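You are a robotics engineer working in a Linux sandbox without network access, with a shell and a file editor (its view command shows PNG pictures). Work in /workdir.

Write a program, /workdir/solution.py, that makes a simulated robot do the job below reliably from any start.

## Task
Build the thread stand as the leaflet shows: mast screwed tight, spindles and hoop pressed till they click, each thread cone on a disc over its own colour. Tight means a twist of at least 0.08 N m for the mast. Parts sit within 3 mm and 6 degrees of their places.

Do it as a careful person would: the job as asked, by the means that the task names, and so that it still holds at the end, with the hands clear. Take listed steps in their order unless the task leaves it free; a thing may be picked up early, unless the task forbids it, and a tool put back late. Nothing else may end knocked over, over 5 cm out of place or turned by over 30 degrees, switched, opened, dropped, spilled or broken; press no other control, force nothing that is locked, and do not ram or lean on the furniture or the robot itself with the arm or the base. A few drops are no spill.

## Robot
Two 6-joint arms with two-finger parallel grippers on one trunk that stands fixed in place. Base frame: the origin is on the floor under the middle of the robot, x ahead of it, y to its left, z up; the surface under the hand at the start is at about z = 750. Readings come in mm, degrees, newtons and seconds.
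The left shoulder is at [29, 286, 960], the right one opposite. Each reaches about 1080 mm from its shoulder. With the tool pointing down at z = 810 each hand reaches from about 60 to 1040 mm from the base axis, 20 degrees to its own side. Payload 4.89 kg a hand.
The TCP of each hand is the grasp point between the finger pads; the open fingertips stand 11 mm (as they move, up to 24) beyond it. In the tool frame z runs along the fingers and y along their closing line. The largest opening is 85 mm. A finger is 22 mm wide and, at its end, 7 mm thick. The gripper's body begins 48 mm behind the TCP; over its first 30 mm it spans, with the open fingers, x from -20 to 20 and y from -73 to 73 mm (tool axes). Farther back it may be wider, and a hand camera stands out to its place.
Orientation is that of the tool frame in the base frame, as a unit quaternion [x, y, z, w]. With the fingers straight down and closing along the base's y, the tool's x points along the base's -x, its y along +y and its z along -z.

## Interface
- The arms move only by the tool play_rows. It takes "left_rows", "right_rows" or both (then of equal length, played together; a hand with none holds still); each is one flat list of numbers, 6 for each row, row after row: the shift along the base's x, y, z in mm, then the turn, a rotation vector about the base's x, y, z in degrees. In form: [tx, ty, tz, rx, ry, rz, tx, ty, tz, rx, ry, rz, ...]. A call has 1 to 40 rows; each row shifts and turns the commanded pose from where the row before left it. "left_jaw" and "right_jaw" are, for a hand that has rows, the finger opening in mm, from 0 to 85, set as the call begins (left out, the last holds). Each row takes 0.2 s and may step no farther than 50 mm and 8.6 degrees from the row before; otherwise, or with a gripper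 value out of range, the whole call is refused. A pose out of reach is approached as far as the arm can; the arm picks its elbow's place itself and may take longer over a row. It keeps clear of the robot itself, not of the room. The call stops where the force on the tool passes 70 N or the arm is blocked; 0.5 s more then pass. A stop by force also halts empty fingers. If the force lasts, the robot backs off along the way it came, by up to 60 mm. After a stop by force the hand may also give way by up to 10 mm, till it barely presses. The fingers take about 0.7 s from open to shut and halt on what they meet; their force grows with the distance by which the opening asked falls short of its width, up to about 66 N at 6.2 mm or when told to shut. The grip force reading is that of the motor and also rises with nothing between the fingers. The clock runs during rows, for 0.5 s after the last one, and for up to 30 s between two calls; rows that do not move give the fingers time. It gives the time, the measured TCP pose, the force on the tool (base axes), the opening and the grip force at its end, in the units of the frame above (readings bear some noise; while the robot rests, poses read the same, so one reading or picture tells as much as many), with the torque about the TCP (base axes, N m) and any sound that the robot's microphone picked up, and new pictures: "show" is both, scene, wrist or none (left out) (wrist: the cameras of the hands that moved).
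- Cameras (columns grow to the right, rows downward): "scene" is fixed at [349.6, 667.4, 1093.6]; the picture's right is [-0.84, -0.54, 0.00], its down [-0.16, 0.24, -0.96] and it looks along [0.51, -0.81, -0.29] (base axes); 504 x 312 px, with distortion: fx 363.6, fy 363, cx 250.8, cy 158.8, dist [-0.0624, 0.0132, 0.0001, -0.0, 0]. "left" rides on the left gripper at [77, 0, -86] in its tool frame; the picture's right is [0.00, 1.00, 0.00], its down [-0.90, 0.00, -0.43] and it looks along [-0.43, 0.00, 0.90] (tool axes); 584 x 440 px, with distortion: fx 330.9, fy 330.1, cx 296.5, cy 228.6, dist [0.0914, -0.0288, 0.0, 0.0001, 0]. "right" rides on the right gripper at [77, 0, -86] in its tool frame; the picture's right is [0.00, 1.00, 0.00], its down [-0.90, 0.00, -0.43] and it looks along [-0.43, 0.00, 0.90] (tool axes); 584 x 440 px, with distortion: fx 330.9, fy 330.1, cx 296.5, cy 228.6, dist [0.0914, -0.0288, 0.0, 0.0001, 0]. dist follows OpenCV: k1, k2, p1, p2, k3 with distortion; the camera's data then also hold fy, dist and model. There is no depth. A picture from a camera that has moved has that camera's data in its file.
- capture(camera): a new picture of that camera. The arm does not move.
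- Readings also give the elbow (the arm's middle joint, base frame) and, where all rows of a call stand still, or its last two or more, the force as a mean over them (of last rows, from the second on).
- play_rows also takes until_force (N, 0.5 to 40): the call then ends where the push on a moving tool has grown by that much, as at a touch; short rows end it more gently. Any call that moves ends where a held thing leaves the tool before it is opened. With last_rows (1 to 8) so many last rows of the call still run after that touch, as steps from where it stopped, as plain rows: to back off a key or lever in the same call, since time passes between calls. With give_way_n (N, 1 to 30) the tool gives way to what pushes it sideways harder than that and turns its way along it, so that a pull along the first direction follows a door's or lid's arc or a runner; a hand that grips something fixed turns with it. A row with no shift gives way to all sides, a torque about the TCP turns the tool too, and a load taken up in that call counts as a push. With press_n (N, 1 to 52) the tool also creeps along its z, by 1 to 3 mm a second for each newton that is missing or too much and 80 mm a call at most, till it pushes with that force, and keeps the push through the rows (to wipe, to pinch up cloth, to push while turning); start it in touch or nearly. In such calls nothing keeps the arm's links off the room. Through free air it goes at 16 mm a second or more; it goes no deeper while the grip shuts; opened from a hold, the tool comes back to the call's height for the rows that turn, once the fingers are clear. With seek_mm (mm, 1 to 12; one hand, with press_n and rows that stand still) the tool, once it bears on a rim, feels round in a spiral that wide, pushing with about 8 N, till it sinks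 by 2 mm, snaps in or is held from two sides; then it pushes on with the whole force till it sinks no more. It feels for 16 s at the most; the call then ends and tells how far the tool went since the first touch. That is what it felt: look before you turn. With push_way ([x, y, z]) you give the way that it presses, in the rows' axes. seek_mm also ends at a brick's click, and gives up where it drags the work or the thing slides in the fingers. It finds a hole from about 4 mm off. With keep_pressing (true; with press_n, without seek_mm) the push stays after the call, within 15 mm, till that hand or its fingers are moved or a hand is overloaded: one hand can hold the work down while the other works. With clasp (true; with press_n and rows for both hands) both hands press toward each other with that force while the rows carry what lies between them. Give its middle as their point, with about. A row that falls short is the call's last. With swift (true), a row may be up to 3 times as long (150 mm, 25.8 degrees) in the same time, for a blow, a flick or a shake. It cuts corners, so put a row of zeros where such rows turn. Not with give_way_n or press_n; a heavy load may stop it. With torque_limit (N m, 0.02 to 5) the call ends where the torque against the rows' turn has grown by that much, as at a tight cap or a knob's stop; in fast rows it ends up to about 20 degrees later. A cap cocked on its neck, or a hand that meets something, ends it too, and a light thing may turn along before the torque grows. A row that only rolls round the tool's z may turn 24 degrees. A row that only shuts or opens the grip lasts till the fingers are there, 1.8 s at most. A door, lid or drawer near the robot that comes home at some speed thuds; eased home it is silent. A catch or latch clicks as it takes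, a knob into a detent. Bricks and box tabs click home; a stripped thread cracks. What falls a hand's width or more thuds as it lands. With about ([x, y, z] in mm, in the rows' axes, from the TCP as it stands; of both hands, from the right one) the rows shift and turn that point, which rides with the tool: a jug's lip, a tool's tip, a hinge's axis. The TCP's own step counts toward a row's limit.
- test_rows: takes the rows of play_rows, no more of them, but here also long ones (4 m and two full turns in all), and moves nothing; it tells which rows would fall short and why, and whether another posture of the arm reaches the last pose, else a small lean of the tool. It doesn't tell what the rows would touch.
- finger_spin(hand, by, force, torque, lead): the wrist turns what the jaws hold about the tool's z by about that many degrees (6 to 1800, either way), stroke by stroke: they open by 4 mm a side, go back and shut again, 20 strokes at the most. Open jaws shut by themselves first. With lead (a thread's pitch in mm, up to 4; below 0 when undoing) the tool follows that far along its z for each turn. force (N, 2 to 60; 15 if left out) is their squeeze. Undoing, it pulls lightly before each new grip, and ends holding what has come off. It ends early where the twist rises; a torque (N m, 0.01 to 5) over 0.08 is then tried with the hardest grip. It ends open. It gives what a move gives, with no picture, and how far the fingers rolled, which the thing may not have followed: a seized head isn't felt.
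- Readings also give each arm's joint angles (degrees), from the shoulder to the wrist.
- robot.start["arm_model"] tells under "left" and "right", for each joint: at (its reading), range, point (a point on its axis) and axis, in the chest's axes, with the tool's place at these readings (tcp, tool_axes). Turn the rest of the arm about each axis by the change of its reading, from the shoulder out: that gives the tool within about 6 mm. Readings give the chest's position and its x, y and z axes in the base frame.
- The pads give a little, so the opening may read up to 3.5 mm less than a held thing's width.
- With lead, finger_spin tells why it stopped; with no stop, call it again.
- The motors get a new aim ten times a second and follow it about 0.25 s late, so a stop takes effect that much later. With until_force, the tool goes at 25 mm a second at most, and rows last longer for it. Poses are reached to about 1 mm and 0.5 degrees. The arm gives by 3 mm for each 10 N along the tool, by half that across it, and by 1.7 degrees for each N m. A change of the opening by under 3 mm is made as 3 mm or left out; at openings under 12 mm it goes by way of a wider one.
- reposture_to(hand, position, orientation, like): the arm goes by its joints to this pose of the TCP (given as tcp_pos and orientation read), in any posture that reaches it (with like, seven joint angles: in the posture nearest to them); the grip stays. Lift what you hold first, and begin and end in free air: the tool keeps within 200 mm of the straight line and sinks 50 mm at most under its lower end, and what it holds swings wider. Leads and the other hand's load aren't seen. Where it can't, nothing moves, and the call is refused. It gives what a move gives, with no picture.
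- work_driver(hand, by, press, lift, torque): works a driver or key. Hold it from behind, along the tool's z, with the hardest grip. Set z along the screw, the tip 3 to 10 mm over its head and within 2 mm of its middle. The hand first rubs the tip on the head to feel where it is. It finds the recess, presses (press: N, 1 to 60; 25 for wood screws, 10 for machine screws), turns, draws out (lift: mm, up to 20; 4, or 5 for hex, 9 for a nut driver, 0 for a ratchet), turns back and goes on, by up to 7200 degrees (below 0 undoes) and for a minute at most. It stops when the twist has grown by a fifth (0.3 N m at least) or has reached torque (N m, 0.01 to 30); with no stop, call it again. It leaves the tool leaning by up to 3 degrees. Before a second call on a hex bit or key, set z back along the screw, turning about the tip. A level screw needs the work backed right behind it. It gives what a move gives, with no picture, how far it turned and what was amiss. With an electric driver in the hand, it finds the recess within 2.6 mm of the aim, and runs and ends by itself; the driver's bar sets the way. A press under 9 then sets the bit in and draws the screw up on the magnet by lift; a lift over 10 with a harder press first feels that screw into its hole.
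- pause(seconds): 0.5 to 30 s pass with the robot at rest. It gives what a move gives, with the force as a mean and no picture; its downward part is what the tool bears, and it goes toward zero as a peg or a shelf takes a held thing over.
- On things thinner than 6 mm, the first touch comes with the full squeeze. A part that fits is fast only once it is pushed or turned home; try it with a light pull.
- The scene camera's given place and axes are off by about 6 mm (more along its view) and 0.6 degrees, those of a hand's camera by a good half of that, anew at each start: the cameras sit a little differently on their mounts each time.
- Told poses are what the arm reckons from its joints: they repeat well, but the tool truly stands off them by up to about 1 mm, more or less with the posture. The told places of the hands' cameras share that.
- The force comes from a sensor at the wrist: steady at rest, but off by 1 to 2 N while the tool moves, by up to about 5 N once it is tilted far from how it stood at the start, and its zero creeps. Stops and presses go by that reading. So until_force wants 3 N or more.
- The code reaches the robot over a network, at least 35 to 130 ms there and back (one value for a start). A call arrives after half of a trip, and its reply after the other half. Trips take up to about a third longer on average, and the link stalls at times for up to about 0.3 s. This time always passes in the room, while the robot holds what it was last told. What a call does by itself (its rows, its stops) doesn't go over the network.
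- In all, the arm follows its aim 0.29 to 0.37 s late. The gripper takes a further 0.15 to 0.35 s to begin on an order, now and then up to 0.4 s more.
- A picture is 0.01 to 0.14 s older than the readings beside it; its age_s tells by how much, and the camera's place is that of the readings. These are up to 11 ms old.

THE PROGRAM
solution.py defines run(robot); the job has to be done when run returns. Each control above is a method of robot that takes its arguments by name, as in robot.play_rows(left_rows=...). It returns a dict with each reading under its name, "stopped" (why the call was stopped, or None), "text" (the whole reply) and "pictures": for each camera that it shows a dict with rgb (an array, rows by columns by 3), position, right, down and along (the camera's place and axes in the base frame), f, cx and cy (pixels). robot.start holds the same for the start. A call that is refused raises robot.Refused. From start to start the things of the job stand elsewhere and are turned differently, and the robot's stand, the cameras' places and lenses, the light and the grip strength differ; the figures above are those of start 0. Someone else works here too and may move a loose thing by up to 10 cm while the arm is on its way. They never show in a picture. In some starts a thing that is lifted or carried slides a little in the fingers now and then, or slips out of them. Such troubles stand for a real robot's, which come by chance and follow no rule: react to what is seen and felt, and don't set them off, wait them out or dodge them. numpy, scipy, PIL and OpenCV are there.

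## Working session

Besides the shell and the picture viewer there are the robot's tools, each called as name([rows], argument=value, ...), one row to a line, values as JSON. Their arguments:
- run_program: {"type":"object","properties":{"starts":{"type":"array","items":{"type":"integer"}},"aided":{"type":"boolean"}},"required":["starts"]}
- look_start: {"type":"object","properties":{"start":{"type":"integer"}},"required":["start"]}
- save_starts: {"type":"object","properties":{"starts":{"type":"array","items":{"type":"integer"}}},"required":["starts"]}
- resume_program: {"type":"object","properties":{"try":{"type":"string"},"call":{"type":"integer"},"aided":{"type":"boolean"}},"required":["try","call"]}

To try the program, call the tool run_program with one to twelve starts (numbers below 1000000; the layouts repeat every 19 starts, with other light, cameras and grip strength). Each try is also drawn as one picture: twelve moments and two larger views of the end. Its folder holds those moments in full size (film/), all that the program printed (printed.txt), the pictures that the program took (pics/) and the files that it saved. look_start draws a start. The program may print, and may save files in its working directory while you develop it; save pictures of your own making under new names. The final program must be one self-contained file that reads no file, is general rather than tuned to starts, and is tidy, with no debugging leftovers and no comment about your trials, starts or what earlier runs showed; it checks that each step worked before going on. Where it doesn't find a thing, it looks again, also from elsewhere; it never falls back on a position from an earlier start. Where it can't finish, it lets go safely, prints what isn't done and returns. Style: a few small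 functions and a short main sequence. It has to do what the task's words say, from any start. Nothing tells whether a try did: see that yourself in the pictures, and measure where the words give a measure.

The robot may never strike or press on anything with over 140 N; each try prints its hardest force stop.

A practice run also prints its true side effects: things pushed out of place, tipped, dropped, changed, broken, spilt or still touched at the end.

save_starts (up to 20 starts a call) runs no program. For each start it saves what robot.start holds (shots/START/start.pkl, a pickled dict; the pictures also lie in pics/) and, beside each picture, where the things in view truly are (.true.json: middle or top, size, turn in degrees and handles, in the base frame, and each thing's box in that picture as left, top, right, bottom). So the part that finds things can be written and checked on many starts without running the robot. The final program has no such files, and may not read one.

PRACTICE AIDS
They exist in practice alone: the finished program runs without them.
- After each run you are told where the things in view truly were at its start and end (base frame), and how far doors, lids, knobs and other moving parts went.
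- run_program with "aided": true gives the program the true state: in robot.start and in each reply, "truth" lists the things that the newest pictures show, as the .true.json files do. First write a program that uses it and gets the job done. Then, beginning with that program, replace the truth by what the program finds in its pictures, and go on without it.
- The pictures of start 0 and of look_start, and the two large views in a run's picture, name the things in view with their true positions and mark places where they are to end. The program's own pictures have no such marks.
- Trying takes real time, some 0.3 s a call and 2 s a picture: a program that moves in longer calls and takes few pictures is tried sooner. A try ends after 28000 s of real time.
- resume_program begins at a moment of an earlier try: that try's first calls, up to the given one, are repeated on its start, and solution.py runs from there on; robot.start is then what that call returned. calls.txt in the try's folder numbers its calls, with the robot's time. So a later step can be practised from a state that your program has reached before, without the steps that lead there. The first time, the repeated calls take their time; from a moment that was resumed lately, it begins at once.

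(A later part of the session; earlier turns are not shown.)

```bash
cd /workdir; cat src/f_job.py
```

```text
# ---------------------------------------------------------------- knowing where things are

CAMERA, SIGHT = np.array([77, 0, -86]), unit(np.array([-.43, 0, .9]))
WIDE = (-45, 35, 370), (0, 18, 390), (45, 35, 370)
CLOSE = (-100, 28, 250), (-45, 38, 250), (0, 45, 270), (0, 8, 250), (45, 38, 250), (100, 28, 250)
COUNTS = {MAST: 1, SPINDLE: 6, DISC: 6, CONE: 6, HOOP: 1}


class Work:
    """The arms, the base, the parts mounted on it (in its axes) and the loose parts.

    layout holds x and y of points on the job's things as first seen. blocked are tool poses at which a
    grasp failed, missed are parts that it went for in vain, and rounds counts the fruitless searches.
    """

    def __init__(self, robot):
        self.arms = [Arm(robot, 'right'), Arm(robot, 'left')]
        self.busy, self.base, self.layout, self.rounds = self.arms[0], None, None, 0
        self.mounted, self.loose, self.blocked, self.missed = [], [], [], []

    def parts(self):
        return [part.carried(self.base.pose) for part in self.mounted] + self.loose

    def is_known(self, part):
        """Whether a match is a known part, a socket, or what twice turned out not to be there."""
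        phantoms = [missed for missed in self.missed if sum(overlap(missed, other) for other in self.missed) > 1]
        sockets = [Part(CONE, self.base.points(socket)) for socket in SOCKETS if part.shape is SPINDLE and lean(part.axis) < 45]
        return any(overlap(part, other) for other in self.parts() + phantoms + sockets)

    def could_be(self, part):
        """Beyond the job's things, where the leaflet shows its likeness, a part can only stand or lie flat."""
        if self.layout is None or lean(part.axis) < 3:
            return True
        is_among = (part.middle[:2] > self.layout.min(0) - 25).all() and (part.middle[:2] < self.layout.max(0) + 25).all()
        return is_among or (abs(lean(part.axis) - 92) < 12 and part.cloud()[:, 2].min() < TABLE + 6)

    def admit(self, parts, views, colours):
        """Takes those matches for loose parts that the pictures bear out, the best first; less strictly after fruitless searches."""
        for part in sorted(parts, key=lambda part: -likeness(part.outline, views)):
            if self.missing(part.shape) and not self.is_known(part) and self.could_be(part) and is_real(part, views, .035 * self.rounds):
                part.colour = cone_colour(part, views, colours) if part.shape is CONE else None
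                if part.colour is None or part.colour not in [other.colour for other in self.parts()]:
                    self.loose.append(part)

    def missing(self, shape):
        return COUNTS[shape] - sum(part.shape is shape for part in self.mounted + self.loose)

    def has_clicked(self):
        return any(arm.clicked for arm in self.arms)

    def other(self, arm):
        return self.arms[arm is self.arms[0]]

    def nearest_arm(self, place):
        return min(self.arms, key=lambda arm: np.linalg.norm(arm.shoulder - place))

    def cloud(self, without=None):
        """Points on the things that a hand has to keep clear of."""
        if self.base is None:
            return np.zeros((1, 3))
        sockets = [self.base.points(circle(socket + 27 * UP, 10, 16)[0]) for socket in SOCKETS]
        return np.vstack(sockets + [part.cloud() for part in [self.base] + self.parts() if part is not without])

    def is_at_base(self, part):
        return np.linalg.norm(part.middle - self.base.middle) < 130

    def floor(self, part, spot):
        """How low the fingers may go at a spot beside a part."""
        is_over_base = np.hypot(*(spot - self.base.foot)[:2]) < BASE.radius
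        return max(part.cloud()[:, 2].min(), TABLE + PLATE * is_over_base)

    def park(self, arm):
        place = np.array([420, arm.shoulder[1], 1170])
        if np.linalg.norm(arm.pose[0] - place) > 10:
            arm.travel((place, pointing(0)), self.cloud())

    def go(self, arm, pose, jaw=None):
        """Takes a hand to a pose. The other gets out of its way, unless it holds something out."""
        other = self.other(arm)
        if not other.load:
            self.park(other)
        self.busy = arm
        arm.travel(pose, np.vstack([self.cloud(), other.cloud()]), jaw)

    def view(self, arm, target, heading, pitch, distance):
        """A picture of a place from a heading, pitch degrees off the vertical, from that distance or where there is room."""
        tools = pointing(np.full(10, heading), pitch - 25.5)
        places = target - tools.apply(CAMERA + np.outer(distance + 20 * np.arange(10), SIGHT))
        places = np.array([arm.within_reach(pose)[0] for pose in zip(places, tools)])
        nearest = np.argmax(np.minimum(arm.room(places, tools, 85, self.cloud(), arm.load), 30))
        return self.look_from(arm, (places[nearest], tools[nearest]))

    def look_from(self, arm, pose):
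        self.go(arm, arm.within_reach(pose), None if arm.load else 85)
        return arm.look()

    def views(self, arm, target, ways):
        """Pictures of a place from these ways, which differ from one round of searching to the next."""
        aside = (0, 20, -20)[self.rounds % 3]
        return [self.view(arm, target, heading + aside, pitch, distance) for heading, pitch, distance in ways]

    def masked(self, views):
        """The views without the known parts that stand tall."""
        tall = [part for part in self.parts() if part.shape.height > 50 and lean(part.axis) < 45]
        return [view.without(tall) for view in views]


def check_base(work, arm, view, base):
    """Fits the base anew in a picture, near where it is thought to be; False if it is not there."""
    view = view.without([part.carried(base.pose) for part in work.mounted] + ([arm.held] if arm.load else []))
    base = refine(Part(BASE, [*base.foot[:2], TABLE], base.rotation), [view], freedom(3, 3, 0, 0, 0, 1), (6, 4, 2.5, 1.5))
    if is_seen(base, [view], BASE.match):
        work.base = base
    return work.base is base


def seek_base(work, arm):
    """Looks for the base from one place after another; it keeps the turn that its colours give it."""
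    last = work.base or Part(BASE, [780, 0, TABLE])
    for shift, heading in (((0, 0), 0), ((0, 120), 30), ((0, -120), -30), ((130, 0), 0), ((-130, 0), 0)):
        view = work.view(arm, last.foot + [*shift, 0], heading, 28, 440)
        if check_base(work, arm, view, find_base(view, last.rotation)):
            if arm.colours is not None:
                work.base = max((work.base.turned(angle) for angle in range(0, 360, 60)),
                                key=lambda base: (tint(patch_colours(base, [view])) * tint(arm.colours)).sum())
            return
    raise Trouble('the base is nowhere to be seen')


def measure_base(work, arm, is_near):
    """Calibrates the arm's camera on the base: from all round or, when it is near, by rolling the hand above it."""
    seek_base(work, arm)
    if is_near:
        poses = [(work.base.foot + height * UP, pointing(way * heading)) for height, way in ((260, 1), (150, -1)) for heading in (-120, 0, 120)]
        views = [work.look_from(arm, pose) for pose in poses]
    else:
        views = [work.view(arm, work.base.foot + 10 * level(heading), heading, pitch, distance)
                 for heading, pitch, distance in ((-90, 25.5, 350), (-20, 45, 400), (20, 10, 330), (90, 25.5, 350))]
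    base, mount = calibrate(work.base, arm.mount, views, .1 if is_near else 1)
    if not all(is_seen(base, [view], .55) for view in views):
        raise Trouble('the base cannot be measured')
    work.base, arm.mount, arm.colours = base, mount, patch_colours(base, views)
    arm.steel = colour_at(base.points(circle(BASE.height * UP, 9, 20)[0]), views)


def find_parts(work, arm, shape, views, centre):
    """Finds missing parts of a shape round a place: first those that stand, then those that lean."""
    work.admit(resting_parts(shape, views, centre, work.missing(shape), shape.floors, UP[None]), views, arm.colours)
    floors = shape.floors if shape in RODS else (TABLE, TRAY, TABLE + PLATE)
    for colour in set(range(6)) - {part.colour for part in work.parts()} if shape is CONE else [None]:
        if work.missing(shape):
            signs = [(view, view.signs(None if colour is None else arm.colours[colour])) for view in views]
            count = work.missing(shape) if colour is None else 1
            work.admit(resting_parts(shape, views, centre, count, floors, shape.leanings, signs), views, arm.colours)


def find_lying(work, arm, shape, views, centre):
    """Takes a close look from all sides at whatever may be a missing rod that lies round a place."""
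    for rod in lying_rods(shape, views, centre):
        if work.missing(shape) and not work.is_known(rod):
            close = work.masked(work.views(arm, rod.middle, CLOSE))
            work.admit([settle_rod(rod, close)], close, arm.colours)


def search(work, shapes, place):
    """Looks at a place, and then at others ever farther off, till all loose parts of these shapes are known."""
    others = work.base.foot + grid([-100, 120], [-440, -220, 0, 220, 440], [0])
    for centre in [place, *sorted(others, key=lambda other: np.linalg.norm(other - place))]:
        if not any(map(work.missing, shapes)):
            return
        arm = work.nearest_arm(centre)
        views = work.views(arm, centre + [30, 0, 40], WIDE)
        for shape in filter(work.missing, shapes):
            find_parts(work, arm, shape, work.masked(views) if shape in RODS else views, centre)
        for shape in filter(work.missing, filter(RODS.__contains__, shapes)):
            find_lying(work, arm, shape, work.masked(views), centre)
    work.missed, work.rounds = [], work.rounds + 1


def survey(work):
    """Finds the parts on both sides of the base."""
    search(work, [DISC, CONE], work.base.foot + [-60, 235, 0])
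    search(work, [MAST, SPINDLE, HOOP], work.base.foot + [-60, -225, 0])
    work.layout = work.cloud()[:, :2]


# ---------------------------------------------------------------- choosing grasps

def tool_for(part, held, angle=0):
    """The tool pose that brings a held part to where part is, turned about its axis by an angle."""
    tool = part.rotation * spin(angle) * held.rotation.inv()
    return part.foot - tool.apply(held.foot), tool


def overhang(work, places, tools, opening):
    """How far the low parts of the hand stand out beyond the job's things, where there may be others."""
    x, y, z = np.moveaxis(places[..., None] + tools.as_matrix() @ lattice(hand_boxes(opening)).T, 1, 0)
    low, high = work.layout.min(0), work.layout.max(0)
    beyond = np.max([x - high[0] - 25, y - high[1] + 10, low[1] - y + 10, 0 * x], 0)
    return np.minimum(beyond, np.maximum(TABLE + 140 - z, 0) * 2).max(1)


def awkwardness(work, arm, poses, opening, cloud, rise):
    """For each pose a cost that is infinite if it, or the way up from it, is out of reach or has no room."""
    places, tools = poses
    cost = np.abs(heading_of(tools)) / 60 + lean(-tools.apply(UP)) / 8 + overhang(work, places, tools, opening) / 2
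    for place, tool in work.blocked:
        apart = np.min([(tools * (tool * spin(flip)).inv()).magnitude() for flip in (0, 180)], 0)
        cost += 40 * np.exp(-(apart / .6) ** 2) * (np.linalg.norm(places - place, axis=1) < 50)
    able = arm.reaches(places, tools) & arm.reaches(places + rise * UP, tools)
    if able.any():
        room = arm.room(places[able], tools[able], opening, cloud)
        cost[able] += np.where(room > 1, 2 * np.maximum(12 - room, 0), np.inf)
    return np.where(able, cost, np.inf)


def best_grasp(work, arm, part, grip, tilt, cloud, play=PLAY):
    """The cost of the best grasp at a height on a part, with the fingers so tilted to its axis, and the part in that grasp."""
    shape = part.shape
    tools = swing(part.axis) * pointing(bearing(part.axis) + np.arange(0, 360, 15), tilt)
    fingers, spot = tools.apply(UP), part.foot + grip * part.axis
    places = spot - (fingertip(shape.width) - min(12, grip - 1)) * fingers
    tips = lattice([box for opening in (shape.width, shape.width + play) for box in hand_boxes(opening)[:2]])
    sunk = work.floor(part, spot) + .5 - places[:, 2] - (tools.as_matrix()[:, 2] @ tips.T).min(1)
    shallow = np.maximum(sunk, 0) / np.maximum(-fingers[:, 2], .1)
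    places -= shallow[:, None] * fingers
    cost = np.where(shallow < min(12, grip - 1) - 1, shallow, np.inf)
    cost += awkwardness(work, arm, (places, tools), shape.width + play, cloud, 50)
    best = np.argmin(cost)
    return cost[best], part.carried(inverse((places[best], tools[best])))


def best_placing(work, arm, held, goal, cloud, opening=None):
    """The cost of the best way to bring a held part to a goal, and the tool's pose for it."""
    places, tools = tool_for(goal, held, np.arange(0., 360, held.shape.period))
    opening = held.shape.width + PLAY if opening is None else opening
    cost = awkwardness(work, arm, (places, tools), opening, cloud, held.shape.entry + 25)
    best = np.argmin(cost)
    return cost[best], (places[best], tools[best])


def resting(work, seat):
    return seat.raised(seat.shape.rest).carried(work.base.pose)


def held_out(work, arm, held):
    """Where an arm holds a part out for the other to take it by its top, so that both hands lean alike."""
    axis = turn([arm.sign * (180 - lean(held.axis)) / 2, 0, 0]).apply(UP)
    return Part(held.shape, [work.base.foot[0] - 60, 0, 1020] - axis * held.shape.height / 2, swing(axis))


def plan(work, part, seat):
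    """The arm and the grasp that suit best to take a part, and whether it is then handed over; or None."""
    shape, cloud, best = part.shape, work.cloud(without=part), (np.inf, None)
    grasps = [(tilt / 2, shape.grip, tilt) for tilt in (0, 8, 16, 25, 35, 45)]
    grasps += [(10 + 3 * k + abs(tilt - 90) / 5, waist, tilt) for k, waist in enumerate(shape.waists) for tilt in (90, 75, 105, 118)
               if lean(part.axis) > 25]
    for (cost, grip, tilt), way, arm in itertools.product(sorted(grasps), (1, -1), work.arms):
        by_side = tilt > 45
        cost += 10 * (arm is not work.nearest_arm(part.foot))
        if cost < best[0]:
            grasping, held = best_grasp(work, arm, part, grip, way * tilt, cloud)
            cost += grasping
        if cost < best[0]:
            cost += best_placing(work, arm, held, held_out(work, arm, held) if by_side else resting(work, seat), cloud)[0]
            best = min(best, (cost, (arm, held, by_side)), key=lambda option: option[0])
    return best[1]


# ---------------------------------------------------------------- taking and placing

def recheck(part, view, radius):
    """The part as a close picture shows it, within a radius of where it was."""
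    shifts = np.pad(spots_round(np.zeros(2), radius, 1), ((0, 0), (0, 1)))
    axes = np.tile(part.axis, (len(shifts), 1))
    score = scores(part.shape, part.foot + shifts, axes, [view]) - .01 * np.linalg.norm(shifts, axis=1)
    if part.shape in RODS and lean(part.axis) > 45:
< truncated lines 278-339 >
... part that slides by a shift runs into something that stands as high as it does."""
    heights = part.cloud()[:, 2] + 4
    posts = cloud[(cloud[:, 2] > heights.min()) & (cloud[:, 2] < heights.max())] * [1, 1, 0] + part.middle * UP
    x, y, z = ((posts - part.foot - np.outer(np.linspace(.1, 1, 30), shift)[:, None]) @ part.rotation.as_matrix()).T
    return (np.hypot(x, y) < np.interp(z, *part.shape.profile.T, left=0, right=0) - 2).any()


def holds(part):
    """Where shut fingers can get behind a part and open ones pinch it: as spot, opening and the way to slide it."""
    is_lying = lean(part.axis) > 45 and part.shape is not DISC
    for way in level(bearing(part.axis) + np.arange(0, 360, 90 if is_lying else 30)):
        reach = ((part.cloud() - part.middle) @ way).max()
        for aside in (-8, 0, 8) if is_lying else [0]:
            yield part.middle - (reach + 13) * way + aside * np.cross(UP, way), 0, way
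        shares = np.arange(-.25, .8, .2) if abs(way @ part.axis) > .5 else [0]
        for share, width in itertools.product(shares, {part.shape.width, 2 * part.shape.radius}):
            yield part.middle + share * reach * way, width + PLAY / 2, way


def slides(work, arm, part):
    """The ways to slide a part along what it rests on, but not toward the table's edge: as cost, shift, arm, tool pose and opening."""
    heading, tilt, roll = grid(bearing(part.axis) + np.arange(0, 360, 7.5), np.arange(-48, 49, 8), [0, 1]).T
    every = spin(heading) * turn(tilt[:, None] * np.c_[roll, 1 - roll, 0 * roll]) * pointing(0)
    across = every[np.abs(every.apply([0, 1, 0]) @ np.c_[part.axis, UP]).max(1) < .15]
    cloud, others = work.cloud(), work.cloud(without=part)
    for spot, opening, way in holds(part):
        tools = across if opening else every
        places = spot - fingertip(opening) * tools.apply(UP)
        places[:, 2] = work.floor(part, spot) + 2 - (tools.as_matrix()[:, 2] @ lattice(hand_boxes(opening)).T).min(1)
        cost = awkwardness(work, arm, (places, tools), opening, cloud, 50)
        keep = np.argsort(cost)[:40]
        cost, places, tools = cost[keep], places[keep], tools[keep]
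        for shift in np.outer(np.arange(10, 81, 10), way):
            cost = np.maximum(cost, awkwardness(work, arm, (places + shift, tools), opening, others, 50))
            best = np.argmin(cost)
            if cost[best] == np.inf or shift[0] < min(work.base.foot[0] - 85 - part.middle[0], 0):
                break
            if np.linalg.norm(shift) > (15 if opening else 25):
                yield cost[best] + 60 * jams(part, shift, others), shift, arm, (places[best], tools[best]), opening


def slide_out(work, part, seat):
    """Slides a part that no proper grasp can get at to where one can, or else as far off the base as it will go."""
    @functools.lru_cache(None)
    def helps(*shift):
        return plan(work, part.moved(np.r_[.8 * np.array(shift), 0, 0, 0]), seat)

    options = sorted((option for arm in work.arms for option in slides(work, arm, part)), key=lambda o: o[0] + np.linalg.norm(o[1]) / 5)
    work.loose.remove(part)
    if options:
        farthest = min(options, key=lambda option: option[0] - 3 * np.linalg.norm(part.middle + option[1] - work.base.middle))
        _, shift, arm, pose, opening = next((option for option in options if helps(*option[1])), farthest)
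        work.blocked.append(pose)
        work.go(arm, backed(pose, 110), opening)
        arm.follow([backed(pose, 5), raised(pose, -8)], 4.5, until_force=4)
        if np.linalg.norm(arm.pose[0] - pose[0]) < 10:
            arm.move(raised(arm.pose, 1.5))
            arm.jaw(opening and part.shape.width - 10)
            arm.feel((arm.pose[0] + shift, pose[1]), force=12)
            arm.jaw(opening)
        arm.move(backed(arm.pose, 60))
        raise Trouble(f'the {part.shape.name} had to be slid out')


def fetch(work, seat):
    """Takes up a part for a seat, first one that lies on the base, then one that stands near; gives the arm that holds it."""
    for arm in work.arms:
        arm.clicked = False
    parts = [part for part in work.loose if part.shape is seat.shape and part.colour == seat.colour]
    for part in sorted(parts, key=lambda part: (not work.is_at_base(part), np.linalg.norm(part.foot - work.base.foot) + 20 * lean(part.axis))):
        choice = plan(work, part, seat)
        if choice:
            arm, held, by_side = choice
            take(work, arm, part, held)
            if by_side:
                return hand_over(work, arm)
            if has_slid(arm, arm.look()):
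                measure_load(work, arm)
            return arm
        if part.shape is DISC or lean(part.axis) > 60:
            slide_out(work, part, seat)
    raise Trouble(f'there is no {seat.shape.name} to be had')


def hover(work, arm, seat, is_measured):
    """Brings the load just over its seat, checks load and base, and gives the tool pose at which it will rest."""
    shape = seat.shape
    cost, pose = best_placing(work, arm, arm.load, resting(work, seat), work.cloud())
    if cost == np.inf:
        raise Trouble(f'there is no room to put the {shape.name} on')
    work.go(arm, raised(pose, shape.entry - shape.rest + 20))
    view, expected = arm.look(), resting(work, seat)
    if not is_measured and has_slid(arm, view):
        raise Trouble(f'the {shape.name} has slid in the fingers')
    if not check_base(work, arm, view, work.base):
        seek_base(work, arm)
        raise Trouble('the base has moved')
    return tool_for(resting(work, seat), expected.carried(inverse(pose)))


def thread_bites(arm):
    """Gives the mast a part of a turn and tries it with a light pull."""
    about = (arm.held.foot - arm.pose[0]).tolist()
    arm.play([[0, 0, -1, 0, 0, 0]] + [[0, 0, -.03, 0, 0, -8]] * 15 + [[0] * 6] * 2, about=about)
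    return arm.feel(raised(arm.pose, 7), step=1.5, force=9)


def is_caught(arm):
    """Whether the load's foot is held from both sides, as in a hole."""
    side, forces = arm.pose[1].apply([0, 1, 0]), []
    for shift in (3 * side + 2.5 * UP, -6 * side, 3 * side - 2.5 * UP):
        arm.play([np.r_[shift, 0, 0, 0], *np.zeros((2, 6))])
        forces.append(arm.read('ft_force') @ side)
    return forces[1] - forces[0] > 4.5


def lower(arm, rest):
    """Lowers the load from just over its seat till it rests there; True if it is on."""
    shape, unloaded = arm.load.shape, arm.read('ft_force')
    above = shape.entry - shape.rest
    arm.move(raised(rest, above + 7), raised(rest, above + 6))
    for _ in range(3):
        touched = arm.feel(raised(rest, -6), step=3 if above < 20 else 4.5)
        height = arm.pose[0][2] - rest[0][2]
        arm.relax(unloaded)
        if not 12 < height < above - 10:
            break
        rest = np.r_[arm.pose[0][:2], rest[0][2]], rest[1]
    if shape is MAST:
        return touched and height < 6 and thread_bites(arm)
    if shape in (SPINDLE, HOOP) and touched:
        arm.press(.45 * float(arm.read('finger_force')), 1.8 * (shape is SPINDLE and height > 3))
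        return arm.clicked or (is_caught(arm) if shape is SPINDLE else arm.pose[0][2] - rest[0][2] < 5)
    return height < 12 and (touched or shape is DISC)


def put_on(work, arm, seat):
    """Sets the load on its seat and lets go. Where that fails it measures the load and tries a little to each side too.

    What slips out right over its seat counts as mounted until that is checked.
    """
    for attempt, (radius, count) in enumerate([(0, 0), (1.5, 4), (1.5, 4), (3, 8), (2, 6)]):
        try:
            if attempt:
                measure_load(work, arm)
            rest = hover(work, arm, seat, attempt > 0)
            unloaded = arm.read('ft_force')
            is_down = any(lower(arm, (rest[0] + shift, rest[1])) for shift in [0, *(radius * level(360 * k / count) for k in range(count))])
            if is_down or arm.feel(raised(rest, seat.shape.entry - seat.shape.rest + 20), force=12):
                arm.relax(unloaded)
                work.mounted.append(seat)
                return arm.let_go()
        except Trouble as trouble:
            if not arm.load:
                if seat not in work.mounted and np.hypot(*(arm.pose[0] - resting(work, seat).foot)[:2]) < 20:
                    work.mounted.append(seat)
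                raise
            print(f'Trouble: {trouble}.')
    raise Trouble(f'the {seat.shape.name} does not go on')


def press_home(work, arm, seat):
    """Presses on a part's top with shut fingers, unless it has clicked, till it does; False if it is not there."""
    if work.has_clicked():
        return True
    pusher = Part(DISC, (fingertip(0) + seat.shape.height) * UP, pointing(0).inv())
    pose = best_placing(work, arm, pusher, resting(work, seat).raised(4), work.cloud(), 0)[1]
    work.go(arm, raised(pose, 20), 0)
    for force in (30, 41, 52, 52):
        if not arm.feel(raised(pose, -seat.shape.rest - 8), step=3):
            return False
        arm.press(force, 1.5)
        arm.move(raised(pose, 30 if arm.clicked else 3))
        if arm.clicked:
            return True
    raise Trouble(f'the {seat.shape.name} does not click')


def screw_tight(work, arm, seat):
    """Takes the mast from straight above and turns it till it is tight; False if it is not there."""
    pose = resting(work, seat).foot + 160 * UP, pointing(0)
    work.go(arm, raised(pose, 70), MAST.width + PLAY)
    if arm.feel(pose):
        raise Trouble('the hand met something on its way to the mast')
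    arm.jaw(MAST.width - 8)
    if arm.opening < MAST.width - 5:
        return False
    for _ in range(6):
        arm.reply = arm.call('finger_spin', hand=arm.side, by=1800, force=20, torque=.13, lead=1.25)
        if 'torque' in (arm.reply['stopped'] or ''):
            arm.let_go()
            return True
    raise Trouble('the mast does not get tight')


def is_on(work, arm, seat):
    """Whether a picture from here, or else pictures from all round, show the part on its seat."""
    def shows(views):
        return is_seen(refine(seat.carried(work.base.pose), views, freedom(1, 1, 1, 1, 1, 0)), views, .3 if seat.shape is DISC else .42)

    return shows([arm.look()]) or shows(work.views(arm, work.base.foot + 40 * UP, WIDE))


def mount(work, seat):
    """Brings a part to its seat, unless it is there already, and makes sure of it."""
    if seat not in work.mounted:
        put_on(work, fetch(work, seat), seat)
    make_sure = {MAST: screw_tight, SPINDLE: press_home, HOOP: press_home}.get(seat.shape, is_on)
    if not make_sure(work, work.busy, seat):
        work.mounted.remove(seat)
        raise Trouble(f'the {seat.shape.name} is not on its seat')
    work.rounds = 0


def draw_base_near(work):
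    """Slides the base toward the robot, by its boss or its mast, till both hands can work on it from straight above."""
    height, width = (188, MAST.width) if work.mounted else (41, BASE.width)
    for _ in range(3):
        base, arm = work.base, work.nearest_arm(work.base.foot)
        way = max(base.foot[0] - x - np.sqrt(800 ** 2 - (base.foot[1] - y) ** 2) for x, y, _ in (arm.shoulder for arm in work.arms))
        if way < 12:
            return
        heading = -60 * arm.sign
        poses = [(base.foot + (height + tilt / 5) * UP - tilt / 4 * level(heading), pointing(heading, tilt)) for tilt in range(0, 25, 4)]
        pose = next((pose for pose in poses if arm.reaches(*raised(pose, 20))), poses[-1])
        work.go(arm, backed(pose, 70), width + PLAY)
        if check_base(work, arm, arm.look(), base) and not arm.feel(pose):
            arm.jaw(width - 8)
            arm.move((pose[0] - [way, 0, 0], pose[1]), step=12)
            work.base = base.moved(np.r_[-way, 0, 0, 0, 0, 0])
        arm.let_go()
        seek_base(work, arm)


# ---------------------------------------------------------------- the job

def seats(work):
    """The seats in the base's axes, in the leaflet's order. The hoop's spokes point at red and every second patch.

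    Of each kind the far ones come first, so that nothing is carried over its like; cones that lie come last.
    """
    red = int(np.argmax(tint(work.arms[0].colours) @ [1, -1, -1]))
    is_lying = {part.colour: lean(part.axis) > 45 for part in work.loose}
    from_left = np.argsort(-work.base.points(SOCKETS)[:, 1]).tolist()
    spindles = [Part(SPINDLE, SOCKETS[k] + 16 * UP) for k in from_left]
    discs = [Part(DISC, SOCKETS[k] + 31 * UP) for k in from_left[::-1]]
    cones = [Part(CONE, SOCKETS[k] + 41 * UP, colour=k) for k in sorted(from_left[::-1], key=lambda k: is_lying.get(k, True))]
    return [Part(MAST, 28 * UP), *spindles, *discs, *cones, Part(HOOP, 198 * UP, spin(60. * red))]


def free_hands(work):
    """Lowers what a hand holds, where it was taken, till it touches; then draws the hands back."""
    for arm in sorted(work.arms, key=lambda arm: bool(arm.load)):
        if arm.load:
            work.go(arm, arm.within_reach(raised(arm.origin, arm.load.shape.lift)))
            arm.follow([raised(arm.origin, 40), raised(arm.origin, -160)], 4.5, until_force=5)
        if arm.load or arm is work.busy:
            arm.let_go()


def take_stock(work, seat):
    """After a mishap: finds the base and, if the seat is still empty, the loose parts of its shape anew."""
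    place = work.busy.pose[0] * [1, 1, 0] + TABLE * UP
    seek_base(work, work.nearest_arm(work.base.foot))
    if seat not in work.mounted:
        work.loose = [part for part in work.loose if part.shape is not seat.shape or np.linalg.norm(part.foot - place) > 150]
        search(work, [seat.shape], place)
        draw_base_near(work)


def withdraw(work):
    free_hands(work)
    for arm in work.arms:
        work.park(arm)


def insist(work, step, *args):
    """Does a step; where it goes wrong, clears up and does it again. False if it never works."""
    for attempt in range(12):
        try:
            if attempt:
                free_hands(work)
            if attempt and step is mount:
                take_stock(work, *args)
            step(work, *args)
            return True
        except Trouble as trouble:
            print(f'Trouble: {trouble}.')
            if work.rounds > 3:
                break
    return False


def prepare(work):
    """Calibrates the cameras, finds everything and brings the base within easy reach."""
    right, left = work.arms
    steps = [(measure_base, right, False), (measure_base, left, False), (survey,), (draw_base_near,),
             (measure_base, left, True), (measure_base, right, True)]
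    return all(insist(work, *step) for step in steps)


def run(robot):
    work = Work(robot)
    if prepare(work):
        left = list(itertools.dropwhile(lambda seat: insist(work, mount, seat), seats(work)))
        print(f'Not mounted: {", ".join(seat.shape.name for seat in left)}.' if left else 'The stand is built.')
    else:
        print('Nothing is mounted: the base could not be made ready.')
    insist(work, withdraw)
```

```bash
cd /workdir; sed -n 270,345p src/f_job.py; cat dev/ed.py; cat dev/conf.json; cat dev/build.sh; wc -l dev/harness.py
```

```text
# ---------------------------------------------------------------- taking and placing

def recheck(part, view, radius):
    """The part as a close picture shows it, within a radius of where it was."""
    shifts = np.pad(spots_round(np.zeros(2), radius, 1), ((0, 0), (0, 1)))
    axes = np.tile(part.axis, (len(shifts), 1))
    score = scores(part.shape, part.foot + shifts, axes, [view]) - .01 * np.linalg.norm(shifts, axis=1)
    if part.shape in RODS and lean(part.axis) > 45:
        score += steel_scores(rod_probes(part.shape), part.middle + shifts, axes, [view])
    seen = refine(part.moved(np.r_[shifts[np.argmax(score)], 0, 0, 0]), [view], freedom(2, 2, 0, 0, 0, 0), (2.5, 1.5))
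    if score.max() < .4 and not is_seen(seen, [view]):
        raise Trouble(f'the {part.shape.name} is not where it was')
    return seen


def take(work, arm, part, held):
    """Grips a loose part as planned and lifts it."""
    work.go(arm, backed(tool_for(part, held), 70), part.shape.width + PLAY)
    work.loose.remove(part)
    work.missed.append(Part(part.shape, *part.pose))
    part = recheck(part, arm.look(), 9)
    pose = tool_for(part, held)
    work.blocked.append(pose)
    arm.follow([backed(pose, 62), pose], 4.5, until_force=5)
    if np.linalg.norm(arm.pose[0] - pose[0]) > (9 if lean(part.axis) > 70 else 3):
        work.missed.pop()
        raise Trouble(f'the hand met something on its way to the {part.shape.name}')
    arm.grip(recheck(part, arm.look(), 3).carried(inverse(arm.pose)))
    out = part.axis if lean(part.axis) < 30 else UP
    if arm.feel((arm.origin[0] + 14 * out, arm.origin[1]), force=12):
        arm.load = None
        raise Trouble(f'the {part.shape.name} is stuck')
    work.missed.clear()
    work.blocked.pop()
    arm.move(raised(arm.pose, 30), arm.within_reach(raised(arm.pose, part.shape.lift - 14)), step=20)


def has_slid(arm, view):
    return fit_load(arm.load, [view.riding()])[1] > .12


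def measure_load(work, arm):
    """Finds out how the load sits in the fingers, from pictures against several backgrounds."""
    views = []
    for height in (0, 30, 60):
        work.go(arm, arm.within_reach(raised(arm.origin, arm.load.shape.lift + height)))
        views.append(arm.look().riding())
    arm.load = fit_load(arm.load, views)[0]


def hand_over(work, giver):
    """Passes a part that is held by its side to the other hand, which takes it by its top."""
    taker, shape = work.other(giver), giver.load.shape
    work.go(giver, best_placing(work, giver, giver.load, held_out(work, giver, giver.load), work.cloud())[1])
    for play in (2.5 * PLAY, 1.7 * PLAY, PLAY):
        cost, held = best_grasp(work, taker, giver.held, shape.grip, 0, np.vstack([work.cloud(), giver.cloud()]), play)
        if cost < np.inf:
            break
    work.go(taker, backed(tool_for(giver.held, held), 110), shape.width + play)
    if cost == np.inf or taker.feel(tool_for(giver.held, held)):
        raise Trouble(f'the {shape.name} cannot be handed over')
    taker.grip(held)
    giver.let_go(110)
    measure_load(work, taker)
    taker.origin = taker.within_reach((np.r_[giver.origin[0][:2], TABLE + 140 + shape.grip], pointing(0)))
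    return taker


def jams(part, shift, cloud):
    """Whether a part that slides by a shift runs into something that stands as high as it does."""
    heights = part.cloud()[:, 2] + 4
    posts = cloud[(cloud[:, 2] > heights.min()) & (cloud[:, 2] < heights.max())] * [1, 1, 0] + part.middle * UP
    x, y, z = ((posts - part.foot - np.outer(np.linspace(.1, 1, 30), shift)[:, None]) @ part.rotation.as_matrix()).T
    return (np.hypot(x, y) < np.interp(z, *part.shape.profile.T, left=0, right=0) - 2).any()


A,B,C,D,E,F=('/workdir/src/%s.py'%n for n in ('a_head','b_parts','c_see','d_find','e_arm','f_job'))
def sub(f,a,b):
    s=open(f).read(); assert s.count(a)==1,(f,a,s.count(a)); open(f,'w').write(s.replace(a,b))
def put(f,start,end,text):
    s=open(f).read(); a=s.index(start); b=s.index(end,a+1); open(f,'w').write(s[:a]+text+s[b:])
{}
cd /workdir/src && cat $(ls [a-z]_*.py) > /workdir/dev/stand.py
174 dev/harness.py
```

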